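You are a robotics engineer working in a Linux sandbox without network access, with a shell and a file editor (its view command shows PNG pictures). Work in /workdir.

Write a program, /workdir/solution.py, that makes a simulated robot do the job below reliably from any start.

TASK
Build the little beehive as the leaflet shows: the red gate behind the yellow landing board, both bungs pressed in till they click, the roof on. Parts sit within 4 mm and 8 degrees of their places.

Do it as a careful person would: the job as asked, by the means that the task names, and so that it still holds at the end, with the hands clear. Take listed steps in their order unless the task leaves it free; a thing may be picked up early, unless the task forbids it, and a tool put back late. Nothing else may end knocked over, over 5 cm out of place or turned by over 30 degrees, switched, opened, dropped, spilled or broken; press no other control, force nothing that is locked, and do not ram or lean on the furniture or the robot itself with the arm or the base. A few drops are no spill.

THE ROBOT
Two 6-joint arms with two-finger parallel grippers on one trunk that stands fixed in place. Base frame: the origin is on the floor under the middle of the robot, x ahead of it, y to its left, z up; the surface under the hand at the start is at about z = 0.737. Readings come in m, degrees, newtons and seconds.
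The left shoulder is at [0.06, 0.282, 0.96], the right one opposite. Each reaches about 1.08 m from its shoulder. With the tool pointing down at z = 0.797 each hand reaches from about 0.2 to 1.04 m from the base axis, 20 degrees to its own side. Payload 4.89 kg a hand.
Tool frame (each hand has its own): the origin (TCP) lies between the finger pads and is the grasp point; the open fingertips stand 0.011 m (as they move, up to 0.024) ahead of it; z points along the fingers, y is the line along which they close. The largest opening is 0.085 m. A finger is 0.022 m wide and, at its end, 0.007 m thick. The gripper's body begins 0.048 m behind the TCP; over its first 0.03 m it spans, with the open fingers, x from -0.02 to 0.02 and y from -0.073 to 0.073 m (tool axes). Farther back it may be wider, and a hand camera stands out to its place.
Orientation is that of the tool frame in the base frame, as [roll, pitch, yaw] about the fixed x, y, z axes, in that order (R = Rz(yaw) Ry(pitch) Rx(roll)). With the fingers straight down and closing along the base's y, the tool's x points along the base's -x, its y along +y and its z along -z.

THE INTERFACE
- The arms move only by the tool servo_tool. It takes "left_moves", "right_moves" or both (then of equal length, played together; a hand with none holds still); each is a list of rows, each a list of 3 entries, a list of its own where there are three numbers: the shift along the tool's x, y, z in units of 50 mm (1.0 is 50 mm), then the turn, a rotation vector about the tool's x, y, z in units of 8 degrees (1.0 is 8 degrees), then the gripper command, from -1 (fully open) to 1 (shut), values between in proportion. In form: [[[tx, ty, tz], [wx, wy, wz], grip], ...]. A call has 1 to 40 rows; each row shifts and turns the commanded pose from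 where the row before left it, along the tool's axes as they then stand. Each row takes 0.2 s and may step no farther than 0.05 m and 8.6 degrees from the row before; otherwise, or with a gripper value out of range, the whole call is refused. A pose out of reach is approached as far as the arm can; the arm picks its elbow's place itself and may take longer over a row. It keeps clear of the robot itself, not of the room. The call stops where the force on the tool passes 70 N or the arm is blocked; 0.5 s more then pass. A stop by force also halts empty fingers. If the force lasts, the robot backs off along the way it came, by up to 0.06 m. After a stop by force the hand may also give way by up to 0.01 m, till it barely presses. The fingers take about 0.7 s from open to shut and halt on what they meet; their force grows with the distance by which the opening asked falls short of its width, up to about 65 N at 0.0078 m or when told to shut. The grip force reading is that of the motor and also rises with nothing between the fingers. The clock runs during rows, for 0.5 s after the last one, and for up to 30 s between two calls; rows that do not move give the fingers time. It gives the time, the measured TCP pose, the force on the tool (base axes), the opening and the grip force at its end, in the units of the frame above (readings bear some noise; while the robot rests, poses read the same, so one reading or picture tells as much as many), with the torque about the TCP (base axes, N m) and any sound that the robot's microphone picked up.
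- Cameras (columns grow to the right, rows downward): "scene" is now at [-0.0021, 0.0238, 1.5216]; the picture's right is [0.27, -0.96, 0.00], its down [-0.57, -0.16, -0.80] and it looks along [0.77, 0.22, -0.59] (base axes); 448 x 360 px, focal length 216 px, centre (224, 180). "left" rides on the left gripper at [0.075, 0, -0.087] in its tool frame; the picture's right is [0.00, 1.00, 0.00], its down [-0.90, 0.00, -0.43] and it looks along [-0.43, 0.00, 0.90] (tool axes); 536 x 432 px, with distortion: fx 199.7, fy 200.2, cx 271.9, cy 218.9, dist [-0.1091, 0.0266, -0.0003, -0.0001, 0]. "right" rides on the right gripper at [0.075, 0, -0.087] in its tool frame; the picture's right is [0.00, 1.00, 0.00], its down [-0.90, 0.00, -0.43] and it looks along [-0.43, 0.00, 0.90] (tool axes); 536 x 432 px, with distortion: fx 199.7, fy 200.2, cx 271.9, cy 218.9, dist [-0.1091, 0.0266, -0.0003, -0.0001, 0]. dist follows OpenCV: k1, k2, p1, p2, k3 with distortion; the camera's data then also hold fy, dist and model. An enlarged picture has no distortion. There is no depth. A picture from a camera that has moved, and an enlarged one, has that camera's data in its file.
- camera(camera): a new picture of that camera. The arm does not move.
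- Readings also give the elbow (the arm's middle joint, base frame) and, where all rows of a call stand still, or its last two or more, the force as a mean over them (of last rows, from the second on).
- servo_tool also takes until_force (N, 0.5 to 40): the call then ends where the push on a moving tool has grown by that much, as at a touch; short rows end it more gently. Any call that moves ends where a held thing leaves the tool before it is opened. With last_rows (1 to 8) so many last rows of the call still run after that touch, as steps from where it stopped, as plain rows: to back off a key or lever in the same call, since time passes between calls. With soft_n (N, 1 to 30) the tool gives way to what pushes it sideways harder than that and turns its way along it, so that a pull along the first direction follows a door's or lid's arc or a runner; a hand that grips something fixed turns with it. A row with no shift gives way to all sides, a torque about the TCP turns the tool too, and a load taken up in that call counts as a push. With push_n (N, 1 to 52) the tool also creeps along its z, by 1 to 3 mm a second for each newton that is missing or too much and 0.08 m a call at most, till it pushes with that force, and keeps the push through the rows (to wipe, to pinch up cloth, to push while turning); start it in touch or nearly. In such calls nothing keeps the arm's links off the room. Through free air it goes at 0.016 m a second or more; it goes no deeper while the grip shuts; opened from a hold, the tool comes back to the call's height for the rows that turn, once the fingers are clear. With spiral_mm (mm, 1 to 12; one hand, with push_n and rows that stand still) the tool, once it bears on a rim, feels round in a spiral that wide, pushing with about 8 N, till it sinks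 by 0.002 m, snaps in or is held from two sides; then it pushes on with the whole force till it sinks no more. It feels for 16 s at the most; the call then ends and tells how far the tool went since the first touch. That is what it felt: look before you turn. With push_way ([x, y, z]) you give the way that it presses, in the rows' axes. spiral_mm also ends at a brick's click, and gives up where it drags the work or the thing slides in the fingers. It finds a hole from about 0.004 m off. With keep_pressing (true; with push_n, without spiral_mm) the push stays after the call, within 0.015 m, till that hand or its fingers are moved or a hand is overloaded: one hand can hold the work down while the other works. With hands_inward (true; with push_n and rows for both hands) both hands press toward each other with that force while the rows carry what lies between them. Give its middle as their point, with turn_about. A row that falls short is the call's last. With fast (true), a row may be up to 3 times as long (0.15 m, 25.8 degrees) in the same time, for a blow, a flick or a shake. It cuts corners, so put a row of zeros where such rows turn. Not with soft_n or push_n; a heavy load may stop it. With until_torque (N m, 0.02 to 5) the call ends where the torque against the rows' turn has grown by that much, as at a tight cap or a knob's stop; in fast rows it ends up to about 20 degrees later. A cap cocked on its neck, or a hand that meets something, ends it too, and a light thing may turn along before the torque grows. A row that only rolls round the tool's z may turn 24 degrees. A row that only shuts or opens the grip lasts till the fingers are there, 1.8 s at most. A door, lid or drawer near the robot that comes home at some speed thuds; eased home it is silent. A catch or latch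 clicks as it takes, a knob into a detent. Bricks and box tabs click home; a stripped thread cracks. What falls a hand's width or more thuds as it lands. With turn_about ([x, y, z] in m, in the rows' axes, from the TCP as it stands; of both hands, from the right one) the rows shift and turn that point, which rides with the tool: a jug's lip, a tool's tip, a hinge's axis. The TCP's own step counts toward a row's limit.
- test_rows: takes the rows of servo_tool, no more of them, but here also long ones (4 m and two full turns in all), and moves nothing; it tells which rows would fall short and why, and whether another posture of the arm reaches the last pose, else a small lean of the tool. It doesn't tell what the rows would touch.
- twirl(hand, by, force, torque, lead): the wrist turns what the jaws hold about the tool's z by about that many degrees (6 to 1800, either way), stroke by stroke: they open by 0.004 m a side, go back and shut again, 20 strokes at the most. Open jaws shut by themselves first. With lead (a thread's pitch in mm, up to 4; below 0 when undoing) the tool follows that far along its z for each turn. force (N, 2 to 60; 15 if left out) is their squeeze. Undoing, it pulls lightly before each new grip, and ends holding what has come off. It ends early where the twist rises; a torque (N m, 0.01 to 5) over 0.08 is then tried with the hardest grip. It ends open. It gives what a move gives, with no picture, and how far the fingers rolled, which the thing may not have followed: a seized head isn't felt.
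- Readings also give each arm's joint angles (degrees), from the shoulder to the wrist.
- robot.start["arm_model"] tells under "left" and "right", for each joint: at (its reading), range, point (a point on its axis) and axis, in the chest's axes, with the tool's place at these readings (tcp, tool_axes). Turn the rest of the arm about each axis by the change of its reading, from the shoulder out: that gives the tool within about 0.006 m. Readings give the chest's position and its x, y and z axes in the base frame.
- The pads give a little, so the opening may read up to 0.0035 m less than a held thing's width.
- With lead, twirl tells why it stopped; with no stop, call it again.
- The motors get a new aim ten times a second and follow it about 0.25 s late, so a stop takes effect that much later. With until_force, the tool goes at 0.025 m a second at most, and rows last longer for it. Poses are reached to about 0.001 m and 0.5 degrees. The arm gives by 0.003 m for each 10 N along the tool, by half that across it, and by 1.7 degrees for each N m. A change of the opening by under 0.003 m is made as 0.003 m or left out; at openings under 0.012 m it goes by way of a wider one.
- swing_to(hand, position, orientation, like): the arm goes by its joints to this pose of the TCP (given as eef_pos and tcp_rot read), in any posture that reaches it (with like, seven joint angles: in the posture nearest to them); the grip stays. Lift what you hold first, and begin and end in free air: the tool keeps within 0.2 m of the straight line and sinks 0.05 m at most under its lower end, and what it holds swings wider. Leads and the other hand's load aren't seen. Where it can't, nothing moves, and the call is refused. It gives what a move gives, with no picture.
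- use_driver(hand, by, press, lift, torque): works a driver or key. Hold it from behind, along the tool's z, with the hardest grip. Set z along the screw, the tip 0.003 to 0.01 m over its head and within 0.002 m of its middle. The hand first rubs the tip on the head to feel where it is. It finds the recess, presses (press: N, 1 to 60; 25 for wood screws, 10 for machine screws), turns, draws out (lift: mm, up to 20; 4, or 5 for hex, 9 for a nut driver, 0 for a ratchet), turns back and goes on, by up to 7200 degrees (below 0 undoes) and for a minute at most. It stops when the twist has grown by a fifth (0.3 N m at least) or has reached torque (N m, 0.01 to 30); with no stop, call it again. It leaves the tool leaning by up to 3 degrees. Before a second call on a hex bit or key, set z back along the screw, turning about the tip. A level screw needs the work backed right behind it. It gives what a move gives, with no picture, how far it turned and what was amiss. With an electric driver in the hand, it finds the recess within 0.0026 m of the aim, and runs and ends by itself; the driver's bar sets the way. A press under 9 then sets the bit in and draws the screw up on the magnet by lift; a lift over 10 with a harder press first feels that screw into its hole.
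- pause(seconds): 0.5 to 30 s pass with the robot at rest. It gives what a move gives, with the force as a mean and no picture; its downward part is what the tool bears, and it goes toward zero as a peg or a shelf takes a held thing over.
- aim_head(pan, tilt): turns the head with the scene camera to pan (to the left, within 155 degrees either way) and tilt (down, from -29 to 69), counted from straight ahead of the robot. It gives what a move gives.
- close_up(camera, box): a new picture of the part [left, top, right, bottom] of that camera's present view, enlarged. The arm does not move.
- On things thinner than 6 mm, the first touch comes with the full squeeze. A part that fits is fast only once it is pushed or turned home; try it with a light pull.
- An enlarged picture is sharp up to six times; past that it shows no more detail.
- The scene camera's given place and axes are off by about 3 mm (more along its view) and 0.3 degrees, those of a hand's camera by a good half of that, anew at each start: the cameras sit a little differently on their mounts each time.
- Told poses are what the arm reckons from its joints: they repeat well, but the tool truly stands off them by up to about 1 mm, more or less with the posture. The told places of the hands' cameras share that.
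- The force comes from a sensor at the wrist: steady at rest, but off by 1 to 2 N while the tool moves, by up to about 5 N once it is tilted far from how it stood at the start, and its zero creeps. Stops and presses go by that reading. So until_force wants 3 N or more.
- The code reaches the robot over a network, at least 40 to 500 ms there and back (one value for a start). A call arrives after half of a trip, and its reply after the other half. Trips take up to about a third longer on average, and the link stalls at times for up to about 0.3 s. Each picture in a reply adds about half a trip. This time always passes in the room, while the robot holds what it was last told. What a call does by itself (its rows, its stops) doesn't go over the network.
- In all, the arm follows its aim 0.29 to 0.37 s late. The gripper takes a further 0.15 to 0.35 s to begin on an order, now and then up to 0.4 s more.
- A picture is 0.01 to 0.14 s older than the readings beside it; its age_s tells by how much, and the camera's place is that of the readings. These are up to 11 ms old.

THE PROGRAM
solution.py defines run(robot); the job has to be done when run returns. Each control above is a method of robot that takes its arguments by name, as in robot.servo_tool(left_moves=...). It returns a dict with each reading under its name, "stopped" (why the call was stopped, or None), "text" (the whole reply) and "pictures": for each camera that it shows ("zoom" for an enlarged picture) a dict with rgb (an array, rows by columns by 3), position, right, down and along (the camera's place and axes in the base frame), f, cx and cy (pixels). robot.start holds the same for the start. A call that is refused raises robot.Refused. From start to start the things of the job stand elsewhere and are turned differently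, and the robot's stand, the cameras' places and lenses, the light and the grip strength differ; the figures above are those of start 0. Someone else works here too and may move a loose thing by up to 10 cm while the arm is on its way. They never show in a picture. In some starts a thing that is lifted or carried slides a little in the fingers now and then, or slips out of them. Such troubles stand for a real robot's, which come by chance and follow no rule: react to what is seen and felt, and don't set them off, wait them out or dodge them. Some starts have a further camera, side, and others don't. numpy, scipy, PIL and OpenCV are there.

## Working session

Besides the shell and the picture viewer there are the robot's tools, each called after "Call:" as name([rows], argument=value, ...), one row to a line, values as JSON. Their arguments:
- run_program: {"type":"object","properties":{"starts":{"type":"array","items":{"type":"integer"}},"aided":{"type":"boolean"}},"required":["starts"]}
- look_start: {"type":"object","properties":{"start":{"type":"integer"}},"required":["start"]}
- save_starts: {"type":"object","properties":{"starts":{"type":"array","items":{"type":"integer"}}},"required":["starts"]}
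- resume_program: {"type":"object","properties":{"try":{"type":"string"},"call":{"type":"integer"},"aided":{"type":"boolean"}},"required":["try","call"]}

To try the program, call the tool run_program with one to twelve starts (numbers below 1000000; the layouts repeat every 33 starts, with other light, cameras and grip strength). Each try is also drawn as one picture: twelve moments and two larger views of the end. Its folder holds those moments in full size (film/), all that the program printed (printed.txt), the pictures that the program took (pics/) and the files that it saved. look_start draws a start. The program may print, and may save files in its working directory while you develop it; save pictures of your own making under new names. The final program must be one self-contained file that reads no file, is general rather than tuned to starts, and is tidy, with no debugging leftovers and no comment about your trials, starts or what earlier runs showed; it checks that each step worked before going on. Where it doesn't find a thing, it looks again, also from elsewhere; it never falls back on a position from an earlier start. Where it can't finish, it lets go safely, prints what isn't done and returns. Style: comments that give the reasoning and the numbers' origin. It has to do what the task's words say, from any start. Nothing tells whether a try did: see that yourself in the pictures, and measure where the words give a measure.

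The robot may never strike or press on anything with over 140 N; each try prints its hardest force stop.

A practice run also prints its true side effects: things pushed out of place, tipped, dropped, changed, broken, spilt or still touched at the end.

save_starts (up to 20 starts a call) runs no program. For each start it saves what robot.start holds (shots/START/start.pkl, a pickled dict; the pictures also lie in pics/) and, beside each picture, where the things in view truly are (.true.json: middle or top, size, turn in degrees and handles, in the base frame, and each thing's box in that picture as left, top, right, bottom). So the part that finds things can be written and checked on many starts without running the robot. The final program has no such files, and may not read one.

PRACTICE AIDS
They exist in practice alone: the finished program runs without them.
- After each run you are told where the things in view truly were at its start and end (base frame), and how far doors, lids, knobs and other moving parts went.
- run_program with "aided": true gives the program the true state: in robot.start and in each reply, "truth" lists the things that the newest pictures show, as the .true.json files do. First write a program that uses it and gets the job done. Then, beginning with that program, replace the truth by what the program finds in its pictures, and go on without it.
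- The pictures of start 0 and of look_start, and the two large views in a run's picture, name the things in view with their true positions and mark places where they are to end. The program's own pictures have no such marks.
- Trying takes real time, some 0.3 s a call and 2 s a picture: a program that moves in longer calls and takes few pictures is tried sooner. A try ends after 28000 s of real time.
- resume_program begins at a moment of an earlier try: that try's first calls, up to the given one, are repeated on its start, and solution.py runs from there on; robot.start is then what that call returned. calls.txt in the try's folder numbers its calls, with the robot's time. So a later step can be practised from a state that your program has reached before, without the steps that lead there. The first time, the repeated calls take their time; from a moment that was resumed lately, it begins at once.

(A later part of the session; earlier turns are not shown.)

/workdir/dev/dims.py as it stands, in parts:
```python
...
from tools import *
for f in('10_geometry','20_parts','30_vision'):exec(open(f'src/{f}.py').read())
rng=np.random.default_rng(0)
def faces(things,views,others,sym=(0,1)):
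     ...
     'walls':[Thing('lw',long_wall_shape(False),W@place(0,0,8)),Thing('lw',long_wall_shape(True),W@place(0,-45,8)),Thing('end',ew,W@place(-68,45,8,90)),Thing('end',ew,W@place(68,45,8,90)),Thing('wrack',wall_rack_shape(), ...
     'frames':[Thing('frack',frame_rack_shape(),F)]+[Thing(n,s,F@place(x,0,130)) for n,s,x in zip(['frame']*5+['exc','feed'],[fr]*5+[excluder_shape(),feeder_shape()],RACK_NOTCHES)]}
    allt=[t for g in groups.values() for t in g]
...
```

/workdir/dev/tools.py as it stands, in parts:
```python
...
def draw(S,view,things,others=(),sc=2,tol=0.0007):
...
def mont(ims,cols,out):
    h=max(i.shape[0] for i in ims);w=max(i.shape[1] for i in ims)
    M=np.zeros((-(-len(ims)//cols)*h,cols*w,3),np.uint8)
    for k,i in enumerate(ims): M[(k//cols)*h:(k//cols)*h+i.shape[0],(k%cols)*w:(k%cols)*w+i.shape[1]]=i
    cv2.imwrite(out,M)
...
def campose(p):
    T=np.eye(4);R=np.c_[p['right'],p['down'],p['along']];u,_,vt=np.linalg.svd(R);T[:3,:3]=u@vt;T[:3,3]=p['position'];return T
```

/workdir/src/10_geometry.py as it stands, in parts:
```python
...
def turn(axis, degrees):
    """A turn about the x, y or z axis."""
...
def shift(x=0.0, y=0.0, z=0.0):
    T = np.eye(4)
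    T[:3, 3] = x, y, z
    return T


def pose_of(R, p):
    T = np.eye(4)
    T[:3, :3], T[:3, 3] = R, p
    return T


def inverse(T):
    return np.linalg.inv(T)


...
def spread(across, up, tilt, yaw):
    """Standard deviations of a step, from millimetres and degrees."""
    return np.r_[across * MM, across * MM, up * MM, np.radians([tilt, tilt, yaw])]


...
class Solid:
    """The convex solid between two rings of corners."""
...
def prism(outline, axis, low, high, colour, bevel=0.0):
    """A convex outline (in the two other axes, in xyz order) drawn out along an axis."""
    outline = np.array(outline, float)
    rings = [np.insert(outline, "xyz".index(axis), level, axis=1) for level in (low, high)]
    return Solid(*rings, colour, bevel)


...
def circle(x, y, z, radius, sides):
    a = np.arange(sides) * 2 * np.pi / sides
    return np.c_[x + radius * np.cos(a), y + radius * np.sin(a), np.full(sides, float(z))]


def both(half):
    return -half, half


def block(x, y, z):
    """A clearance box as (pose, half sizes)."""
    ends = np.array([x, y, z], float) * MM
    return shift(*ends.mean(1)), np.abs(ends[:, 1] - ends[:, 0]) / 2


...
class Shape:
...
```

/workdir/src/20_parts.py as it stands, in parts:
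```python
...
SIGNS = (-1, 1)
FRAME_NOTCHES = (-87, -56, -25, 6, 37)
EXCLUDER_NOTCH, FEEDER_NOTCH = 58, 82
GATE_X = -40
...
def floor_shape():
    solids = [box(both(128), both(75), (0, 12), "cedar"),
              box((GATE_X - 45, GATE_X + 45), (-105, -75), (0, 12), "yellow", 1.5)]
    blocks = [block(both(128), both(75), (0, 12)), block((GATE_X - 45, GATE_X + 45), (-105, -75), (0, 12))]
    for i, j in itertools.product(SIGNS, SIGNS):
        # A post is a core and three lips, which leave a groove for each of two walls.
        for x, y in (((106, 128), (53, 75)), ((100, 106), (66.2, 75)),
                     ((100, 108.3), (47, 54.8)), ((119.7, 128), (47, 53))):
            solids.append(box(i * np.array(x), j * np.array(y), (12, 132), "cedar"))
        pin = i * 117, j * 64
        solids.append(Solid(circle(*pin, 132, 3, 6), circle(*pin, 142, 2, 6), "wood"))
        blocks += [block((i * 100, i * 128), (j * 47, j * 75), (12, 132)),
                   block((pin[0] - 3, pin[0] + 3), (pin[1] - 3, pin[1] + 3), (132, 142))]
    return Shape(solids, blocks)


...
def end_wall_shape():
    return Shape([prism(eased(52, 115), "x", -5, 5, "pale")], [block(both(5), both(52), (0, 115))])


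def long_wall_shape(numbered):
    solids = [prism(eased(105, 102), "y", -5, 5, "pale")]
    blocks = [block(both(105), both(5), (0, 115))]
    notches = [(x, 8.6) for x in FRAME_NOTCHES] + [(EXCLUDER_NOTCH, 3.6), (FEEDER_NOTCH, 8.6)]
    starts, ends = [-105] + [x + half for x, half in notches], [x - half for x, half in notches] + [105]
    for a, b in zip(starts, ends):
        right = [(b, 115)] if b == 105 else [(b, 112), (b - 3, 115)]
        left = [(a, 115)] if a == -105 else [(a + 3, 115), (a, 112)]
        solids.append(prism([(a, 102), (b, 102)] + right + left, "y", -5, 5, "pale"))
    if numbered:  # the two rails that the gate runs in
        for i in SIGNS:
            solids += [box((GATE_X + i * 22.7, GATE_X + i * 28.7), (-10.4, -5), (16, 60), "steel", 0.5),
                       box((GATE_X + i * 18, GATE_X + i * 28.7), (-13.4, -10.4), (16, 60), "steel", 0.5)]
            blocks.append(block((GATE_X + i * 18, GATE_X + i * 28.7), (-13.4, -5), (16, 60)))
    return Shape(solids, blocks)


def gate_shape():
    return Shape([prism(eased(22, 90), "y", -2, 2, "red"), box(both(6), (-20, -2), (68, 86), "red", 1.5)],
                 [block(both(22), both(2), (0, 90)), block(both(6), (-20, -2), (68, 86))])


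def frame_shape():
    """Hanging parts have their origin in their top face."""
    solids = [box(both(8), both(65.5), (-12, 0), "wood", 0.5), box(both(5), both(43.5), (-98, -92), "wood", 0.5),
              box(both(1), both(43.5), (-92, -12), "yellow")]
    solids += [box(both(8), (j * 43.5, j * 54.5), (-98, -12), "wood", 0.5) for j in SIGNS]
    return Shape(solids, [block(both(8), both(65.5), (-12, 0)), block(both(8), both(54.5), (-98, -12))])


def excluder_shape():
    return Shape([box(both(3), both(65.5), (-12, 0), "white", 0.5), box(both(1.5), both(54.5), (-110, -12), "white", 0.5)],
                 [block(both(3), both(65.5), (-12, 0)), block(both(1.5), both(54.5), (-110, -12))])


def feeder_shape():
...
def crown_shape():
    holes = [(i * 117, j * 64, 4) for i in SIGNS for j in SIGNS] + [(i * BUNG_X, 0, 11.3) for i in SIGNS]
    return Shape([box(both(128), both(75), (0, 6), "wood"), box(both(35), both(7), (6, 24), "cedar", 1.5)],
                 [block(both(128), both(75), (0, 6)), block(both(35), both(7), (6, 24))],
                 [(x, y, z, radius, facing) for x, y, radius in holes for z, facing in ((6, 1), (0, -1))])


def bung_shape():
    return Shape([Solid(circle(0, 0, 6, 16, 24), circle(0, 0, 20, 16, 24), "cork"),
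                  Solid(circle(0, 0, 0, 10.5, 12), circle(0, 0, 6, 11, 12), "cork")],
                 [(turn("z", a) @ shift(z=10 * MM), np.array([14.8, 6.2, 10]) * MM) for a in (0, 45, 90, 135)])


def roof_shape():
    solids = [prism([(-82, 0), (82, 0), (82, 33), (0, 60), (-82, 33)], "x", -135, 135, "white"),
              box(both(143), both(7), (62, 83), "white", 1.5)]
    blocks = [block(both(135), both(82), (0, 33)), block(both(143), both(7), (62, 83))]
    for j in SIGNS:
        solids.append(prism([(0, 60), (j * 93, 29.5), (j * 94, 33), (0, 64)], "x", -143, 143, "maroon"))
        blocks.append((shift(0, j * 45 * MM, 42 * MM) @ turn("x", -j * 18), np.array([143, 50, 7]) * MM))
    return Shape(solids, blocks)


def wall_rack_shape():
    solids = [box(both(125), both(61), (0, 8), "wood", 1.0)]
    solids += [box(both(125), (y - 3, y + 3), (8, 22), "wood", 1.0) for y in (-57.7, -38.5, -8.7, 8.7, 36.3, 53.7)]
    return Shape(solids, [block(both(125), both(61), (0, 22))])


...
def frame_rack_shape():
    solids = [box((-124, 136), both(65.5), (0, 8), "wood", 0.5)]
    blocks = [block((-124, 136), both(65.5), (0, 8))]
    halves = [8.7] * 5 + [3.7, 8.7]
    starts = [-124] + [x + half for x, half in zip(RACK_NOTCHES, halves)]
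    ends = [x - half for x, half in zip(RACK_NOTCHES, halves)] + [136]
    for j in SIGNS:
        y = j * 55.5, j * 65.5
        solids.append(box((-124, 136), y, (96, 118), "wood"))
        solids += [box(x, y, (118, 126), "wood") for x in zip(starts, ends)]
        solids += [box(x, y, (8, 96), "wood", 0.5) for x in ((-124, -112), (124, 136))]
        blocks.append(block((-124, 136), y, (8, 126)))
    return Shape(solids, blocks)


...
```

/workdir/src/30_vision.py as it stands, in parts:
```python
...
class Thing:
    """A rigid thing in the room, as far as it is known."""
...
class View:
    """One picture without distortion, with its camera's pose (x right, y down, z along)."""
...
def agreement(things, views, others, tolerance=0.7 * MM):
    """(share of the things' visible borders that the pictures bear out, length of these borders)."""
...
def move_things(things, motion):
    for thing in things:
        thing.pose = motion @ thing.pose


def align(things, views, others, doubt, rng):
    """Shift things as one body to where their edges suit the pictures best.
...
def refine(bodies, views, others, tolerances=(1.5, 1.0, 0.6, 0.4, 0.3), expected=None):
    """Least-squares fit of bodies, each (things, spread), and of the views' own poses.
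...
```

View /workdir/tmp/a.png

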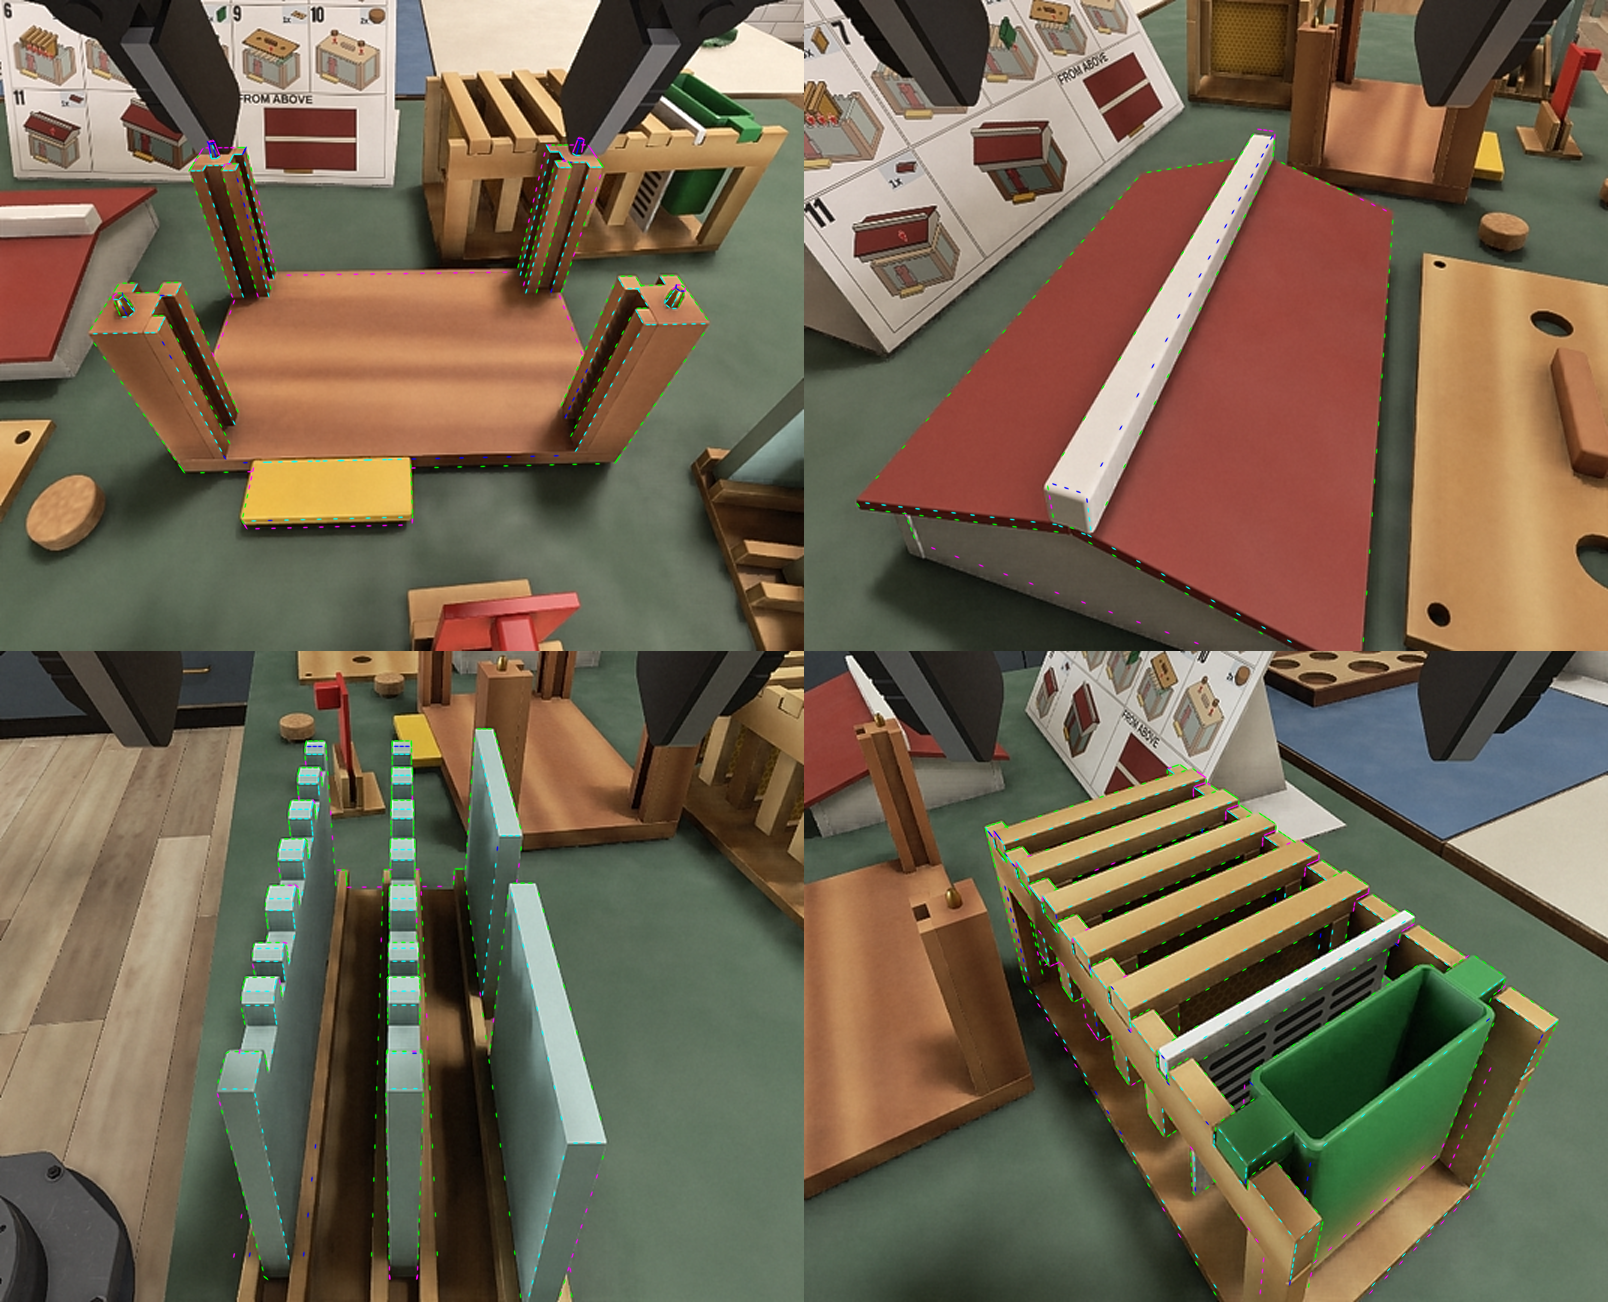

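```bash
cd /workdir; python3 - <<'EOF'
s=open('src/20_parts.py').read()
def r(a,b):
    global s
    assert a in s,a
    s=s.replace(a,b)
r('both(75), (0, 12)','both(75), (0, 14)')
r('(GATE_X - 45, GATE_X + 45), (-105, -75), (0, 12)','(GATE_X - 45, GATE_X + 45), (-105, -75), (4, 14)')
r('(66.2, 75)','(66.5, 75)');r('(47, 54.8)','(47, 55.5)');r('(100, 108.3)','(100, 108.5)');r('(119.7, 128)','(119.5, 128)')
r('(12, 132)','(14, 130)');r('(132, 142)','(130, 142)')
r('''solids.append(Solid(circle(*pin, 132, 3, 6), circle(*pin, 142, 2, 6), "wood"))''','''solids.append(Solid(circle(*pin, 135, 3, 10), circle(*pin, 142, 1.5, 10), "wood"))''')
r('FRAME_NOTCHES = (-87, -56, -25, 6, 37)','FRAME_NOTCHES = (-87, -56, -25, 6, 37)');r('58, 82','58, 81.5')
r('i * 22.7','i * 22.5');r('i * 28.7','i * 28');r('-10.4','-10.1');r('-13.4','-13.1');r('(16, 60)','(17, 60)')
r('both(7), (6, 24), "cedar"','both(7), (6, 24), "cedar"')
r('both(75), (0, 6)','both(75), (0, 8)');r('(6, 24)','(8, 24)');r('((6, 1), (0, -1))','((8, 1), (0, -1))');r('j * 64, 4)','j * 64, 4.2)')
r('circle(0, 0, 6, 16, 24)','circle(0, 0, 7, 16, 24)');r('circle(0, 0, 6, 11, 12)','circle(0, 0, 7, 11, 12)')
r('both(7), (62, 83)','both(8), (64, 83)');r('[(0, 60), (j * 93, 29.5), (j * 94, 33), (0, 64)]','[(0, 62), (j * 93, 31.5), (j * 94, 35.3), (0, 66.2)]')
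r('(82, 33), (0, 60), (-82, 33)','(82, 35), (0, 62), (-82, 35)')
r('both(125), both(61), (0, 8)','both(125), both(57), (0, 8)');r('both(61), (0, 22)','both(57), (0, 24)');r('(8, 22)','(8, 24)');r('(-57.7, -38.5, -8.7, 8.7, 36.3, 53.7)','(-53.5, -36.5, -8.5, 8.5, 36.5, 53.5)')
r('both(1.5), both(54.5)','both(1.5), both(54)');r('47.5','47')
r('-124','-124.5');r('136','135.5');r('-112','-112.5');r('(124, 135.5)','(123.5, 135.5)');r('both(65.5), (0, 8)','both(66), (0, 8)');r('j * 55.5, j * 65.5','j * 56, j * 66');r('43.5','43')
r('both(1), both(43)','both(1.5), both(43)');r('2.7','2.5');r('7.7','8')
open('src/20_parts.py','w').write(s)
EOF
python3 dev/dims.py hive,crown,roof,bung,walls,frames 2,9 | sed 's/np.float64//g; s/array//g'
cat > dev/dims2.py <<'EOF'
from dims import *
import dims
P,T=pickle.load(open('runs/006_start16/survey.pkl','rb'))
V=[View(p,campose(p),spread(3,3,1,1)) for p in P]
for name,sh,i0,off,yw in(('lw',long_wall_shape(True),10,-0.119,90),('frame',frame_shape(),14,-0.004,0),('exc',excluder_shape(),18,-0.004,0),('feed',feeder_shape(),22,-0.004,0),('end',end_wall_shape(),26,-0.119,0),('gate',gate_shape(),30,-0.094,90)):
    t=Thing(name,sh,np.eye(4));vs=V[i0:i0+4]
    for v,p,az in zip(vs,P[i0:],(0,90,90,35)):
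        Tw=shift(*p['held'][0])@turn('z',az+90+yw)@shift(0,0.009*(name=='gate'),off)
        v.pose=inverse(Tw)@v.pose
        a=t.pose.copy();align([t],[v],[],spread(2.5,2.5,0.4,0.4),rng);M=a@inverse(t.pose);move_things([t,v],M)
    refine([([t],spread(.01,.01,.01,.01))],vs,[],(1.5,1,1,.6,.6,.4,.3))
    print('\n',[round(float(agreement([t],[v],[])[0]),2) for v in vs],end='')
    faces([t],vs,[],() if name=='lw' else (0,) if name=='gate' else (0,1))
EOF
python3 dev/dims2.py
```

```text
== hive [888] 0.4s [(0.88)]

 floor: +z14.0->14.52(101) -x100.0->100.18(434) -y75.0->74.81(32) -z135.0->134.78(16) 
== crown [372] 0.1s [(0.99)]

 crown: +y7.0->6.72(50) +z8.0->7.58(171) hole rFalse->-0.41(96) 
== roof [501] 0.1s [(0.9)]

 roof: +x135.0->134.38(9) +x143.0->142.64(160) +y82.0->82.39(22) -z-0.0->-1.67(25) -z64.0->65.31(42) [ 0.    0.97 -0.25]81.9->81.72(116) [0.   0.31 0.95]62.9->64.21(193) 
== bung [168] 0.0s [(1.0)]

 bung: +z20.0->19.74(22) 
== walls [362, 480, 118, 118, 464] 0.8s [(0.89), (0.87), (0.93), (0.87), (0.85)]
[([ -0.  , -45.06,  -0.04]), ([-68.23,  45.16,  -0.07]), ([68.01, 45.32, -0.08]), ([ 0.04,  0.22, -8.05])]

 lw: +x-58.0->-58.26(30) +x54.4->54.06(40) +x72.9->72.57(32) +y-10.1->-9.91(11) +z60.0->59.76(25) +z102.0->101.56(99) +z115.0->114.61(514) -x-22.0->-21.81(31) -x90.1->89.88(59) -y-13.1->-13.38(54) -z17.0->17.54(12) [-0.71  0.    0.71]15.5->15.69(57) [-0.71  0.    0.71]35.6->35.89(47) 
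 wrack: +x125.0->125.36(44) +y11.5->11.31(21) +y39.5->39.69(35) +y57.0->56.47(39) -y-57.0->-56.66(84) 
== frames [772, 304, 304, 304, 304, 304, 140, 188] 0.8s [(0.81), (0.87), (0.79), (0.86), (0.96), (0.81), (0.9), (0.65)]
[([-102.96,    0.45,  129.93]), ([-68.9 ,   0.21, 130.18]), ([-34.99,   0.18, 130.18]), ([ -0.9 ,   0.1 , 130.28]), ([ 33.09,   0.07, 130.19]), ([ 65.08,  -0.01, 130.24]), ([104.9 ,   0.55, 129.66])]

 exc: -z-12.0->-11.47(24) 
 feed: +y65.5->65.33(42) 
 frack: +x135.5->135.21(136) +y66.0->66.20(510) +z8.0->10.77(12) -x-124.5->-125.19(43) -x-25.3->-25.12(22) -x42.7->42.96(29) -x69.7->70.04(27) -x114.7->115.20(15) -x123.5->123.30(14) -z-0.0->3.63(8) -z96.0->96.21(26) 
 frame: +x1.5->1.69(57) -x-5.0->-5.35(11) -z-98.0->-98.19(15) -z-12.0->-11.73(113) 
 [0.9, 0.97, 1.0, 0.93]
 lw: +x28.4->28.62(6) +x54.4->53.93(6) +x72.9->72.47(6) +x105.0->105.18(28) +z60.0->60.77(23) +z102.0->101.63(19) +z115.0->114.77(57) -x-16.4->-16.16(10) -x45.6->46.03(13) -z-0.0->-0.30(41) -z17.0->17.32(21) [ 0.96  0.   -0.29]99.1->98.64(4) [-0.96  0.   -0.29]99.1->98.45(15) [0.71 0.   0.71]33.5->33.14(5) 
 [0.92, 1.0, 1.0, 0.92]
 frame: -z-92.0->-92.64(20) 
 [0.9, 0.99, 1.0, 0.94]
 [0.84, 0.91, 1.0, 0.71]
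 feed: +y47.0->46.81(52) +z0.0->-0.20(35) -z-98.0->-98.49(40) -z-32.0->-31.76(12) 
 [0.93, 0.96, 1.0, 0.88]
 end: [ 0.    0.96 -0.29]48.4->47.89(18) 
 [0.67, 0.86, 1.0, 0.62]
 gate: -y-2.0->-1.63(50) 
```

```bash
cd /workdir; cat > dev/ed.py <<'EOF'
class Ed:
    def __init__(s,f): s.f='/workdir/src/'+f+'.py';s.s=open(s.f).read()
    def r(s,a,b,n=None):
        assert a in s.s,('missing',a)
        if n: assert s.s.count(a)==n,('count',s.s.count(a),a)
        s.s=s.s.replace(a,b);open(s.f,'w').write(s.s);return s
    def between(s,a,b,new):
        i=s.s.index(a);j=s.s.index(b,i+1) if b else len(s.s)
        s.s=s.s[:i]+new+s.s[j:];open(s.f,'w').write(s.s);return s
EOF
python3 - <<'EOF'
import sys;sys.path.insert(0,'dev')
from ed import Ed
e=Ed('20_parts');r=e.r
r('both(75), (0, 14)','both(75), (0, 15)');r('(4, 14)','(5, 15)');r('(14, 130)','(15, 130)')
r('j * 64, 4.2)','j * 64, 3.8)');r('58, 81.5','57.8, 81.2');r('(EXCLUDER_NOTCH, 3.6), (FEEDER_NOTCH, 8.6)','(EXCLUDER_NOTCH, 3.7), (FEEDER_NOTCH, 8.7)');r('(x, 8.6)','(x, 8.7)')
r('both(8), (64, 83)','both(8), (66, 83)');r('[(0, 62), (j * 93, 31.5), (j * 94, 35.3), (0, 66.2)]','[(0, 64), (j * 93, 33.5), (j * 94, 37.3), (0, 68.2)]')
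r('(82, 35), (0, 62), (-82, 35)','(82, 37), (0, 64), (-82, 37)');r('42 * MM','46 * MM');r('both(82), (0, 33)','both(82), (0, 37)')
r('(-half + 1.5, 0), (half - 1.5, 0)','(-half + 2, 0), (half - 2, 0)')
r('-124.5','-124');r('135.5','136');r('-112.5','-112');r('123.5','124');r('[8.7] * 5 + [3.7, 8.7]','[9] * 5 + [4, 9]');r('(96, 118)','(92, 114)');r('(118, 126)','(114, 122)');r('(8, 96)','(8, 92)');r('(8, 126)','(8, 122)');r('(-98, -92)','(-98, -92.5)');r('(-92, -12)','(-92.5, -12)')
EOF
sed -i 's/F@place(x,0,130)/F@place(x,0,126)/' dev/dims.py
cat > src/25_hand.py <<'EOF'


# ----------------------------------------------------------------------------
# The hand, in the tool frame
# ----------------------------------------------------------------------------

WIDEST = 85 * MM


def tip_reach(opening):
    """How far the fingertips stand ahead of the TCP: they swing on 57 mm links, from 24 mm shut to 11 mm open."""
    link = 57 * MM
    return 24 * MM - 0.93 * (link - np.sqrt(link ** 2 - (opening / 2 - 5 * MM) ** 2))


@functools.lru_cache(maxsize=None)
def hand_shape(millimetres):
    """The hand at an opening. A pad is 7 mm thick; from 5 mm behind its tip a 6 mm backing lies on it."""
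    gap, tip = millimetres / 2, tip_reach(millimetres * MM) / MM
    pads = [(both(11), (j * gap, j * (gap + 7)), (tip - 38, tip)) for j in SIGNS]
    rest = [(both(20), both(min(75, gap + 60)), (-100, -48)),
            (both(37), both(37), (-145, -98)),  # the body
            ((66, 98), both(15), (-112, -78)), ((37, 70), both(6), (-122, -98)),  # the camera and its bracket
            ((-55, -30), both(18), (-116, -80))]  # a box on the far side
    for j in SIGNS:
        rest += [(both(7.5), (j * (gap + 7), j * (gap + 11.5)), (tip - 8, tip - 5)),
                 (both(7.5), (j * (gap + 7), j * (gap + 13)), (tip - 38, tip - 8)),
                 (both(14), (j * gap, j * (gap + 31)), (tip - 50, tip - 38)),
                 (both(20), (j * gap * 0.75, j * min(75, gap + 46)), (-48, tip - 50))]
    # The camera looks out of its own housing, so that must not hide anything from it.
    solids = [box(*sizes, "dark") for sizes in pads + rest[:2] + rest[4:]]
    return Shape(solids, [block(*sizes) for sizes in pads + rest], with_edges=False)


def fingertips_shape(opening):
    """The pads' tips, by which a hand's camera learns how it sits on its mount."""
    gap, tip = opening / MM / 2, tip_reach(opening) / MM
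    half = [(11, tip - 30), (11, tip - 4), (9.8, tip - 1.2), (7, tip)]
    outline = half + [(-x, z) for x, z in half[::-1]]
    solids = [prism(outline, "y", j * gap, j * (gap + 7), "dark") for j in SIGNS]
    return Shape(solids, [block(both(11), both(gap + 7), (tip - 30, tip))])
EOF
python3 - <<'EOF'
import sys;sys.path.insert(0,'dev')
from ed import Ed
e=Ed('10_geometry');r=e.r
r('import itertools','import functools\nimport itertools')
r('def __init__(self, solids, blocks, holes=()):','def __init__(self, solids, blocks, holes=(), with_edges=True):')
r('        table = np.vstack([self._edge','        if not with_edges:\n            return\n        table = np.vstack([self._edge')
EOF
sed -i "s/'20_parts',/'20_parts','25_hand',/" dev/dims.py
python3 dev/dims.py hive,crown,roof,frames | sed 's/np.float64//g; s/array//g'
cat > tmp/f1.py <<'EOF'
import sys;sys.path.insert(0,'dev')
from dims import *
P,T=pickle.load(open('runs/006_start16/survey.pkl','rb'))
ims=[]
for i in(1,3,5,7):
    p=P[i];v=View(p,inverse(pose_of(p['tool'][1],p['tool'][0]))@campose(p),spread(.001,.001,.001,.001))
    t=Thing('f',fingertips_shape(p['w']),np.eye(4))
    align([t],[v],[],spread(1.5,1.5,.01,.01),rng);refine([([t],spread(2,2,.1,.1))],[v],[],(.6,.4,.3,.2,.2))
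    print((inverse(t.pose)@v.pose)[:3,3]*1000,agreement([t],[v],[],0.0003))
    v.rgb=np.clip(v.rgb*1.7,0,255)
    im=draw(globals(),v,[t],sc=2.5,tol=0.0002)
    if i in(3,5):ims.append(im[280:700,200:1140])
mont(ims,2,'tmp/a.png')
EOF
python3 tmp/f1.py
```

```text
== hive [892] 0.4s [(0.88)]

 floor: +z130.0->130.54(288) -x100.0->100.17(439) -z-0.0->0.29(10) 
== crown [364] 0.1s [(0.99)]

 crown: +y7.0->6.71(51) +z8.0->7.57(166) 
== roof [501] 0.1s [(0.98)]

 roof: +x135.0->134.26(9) +x143.0->142.64(166) +y82.0->82.49(23) -z-0.0->-1.20(24) [ 0.   -0.31 -0.95]-60.8->-59.84(39) [0.   0.31 0.95]64.8->65.08(181) 
== frames [776, 304, 304, 304, 304, 304, 140, 188] 0.8s [(0.87), (0.88), (0.81), (0.86), (0.96), (0.79), (0.91), (0.64)]
[([-102.15,    0.37,  126.11]), ([-68.09,   0.15, 126.36]), ([-34.16,   0.1 , 126.39]), ([ -0.05,   0.01, 126.5 ]), ([ 33.89,  -0.09, 126.42]), ([ 65.84,  -0.03, 126.46]), ([105.59,   0.31, 125.85])]

 exc: -z-12.0->-11.58(25) 
 frack: +x-112.0->-111.32(9) +x-43.0->-43.17(5) +x-9.0->-8.39(10) +x25.0->24.56(19) +x62.0->61.16(19) +x97.0->96.55(18) +x136.0->135.75(144) +y66.0->66.17(540) -x-124.0->-124.24(45) -x-93.0->-92.69(20) -x-59.0->-58.75(23) -x-25.0->-24.39(22) -x9.0->9.32(22) -x43.0->43.41(23) -x70.0->70.58(22) -x115.0->115.23(14) -z92.0->92.37(25) 
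 frame: -x-5.0->-5.29(11) -z-12.0->-11.80(105) [ 75.03   0.85 -88.55] (np.float64(0.8388583280259444), np.float64(0.22837047393876445))
[ 75.12   0.82 -88.93] (np.float64(0.7019295591927796), np.float64(0.22837047393876447))
[ 75.19   0.85 -89.11] (np.float64(0.6948515819436463), np.float64(0.22837047393876445))
[ 76.11   0.9  -89.59] (np.float64(0.6694440291379974), np.float64(0.22837047393876453))
```

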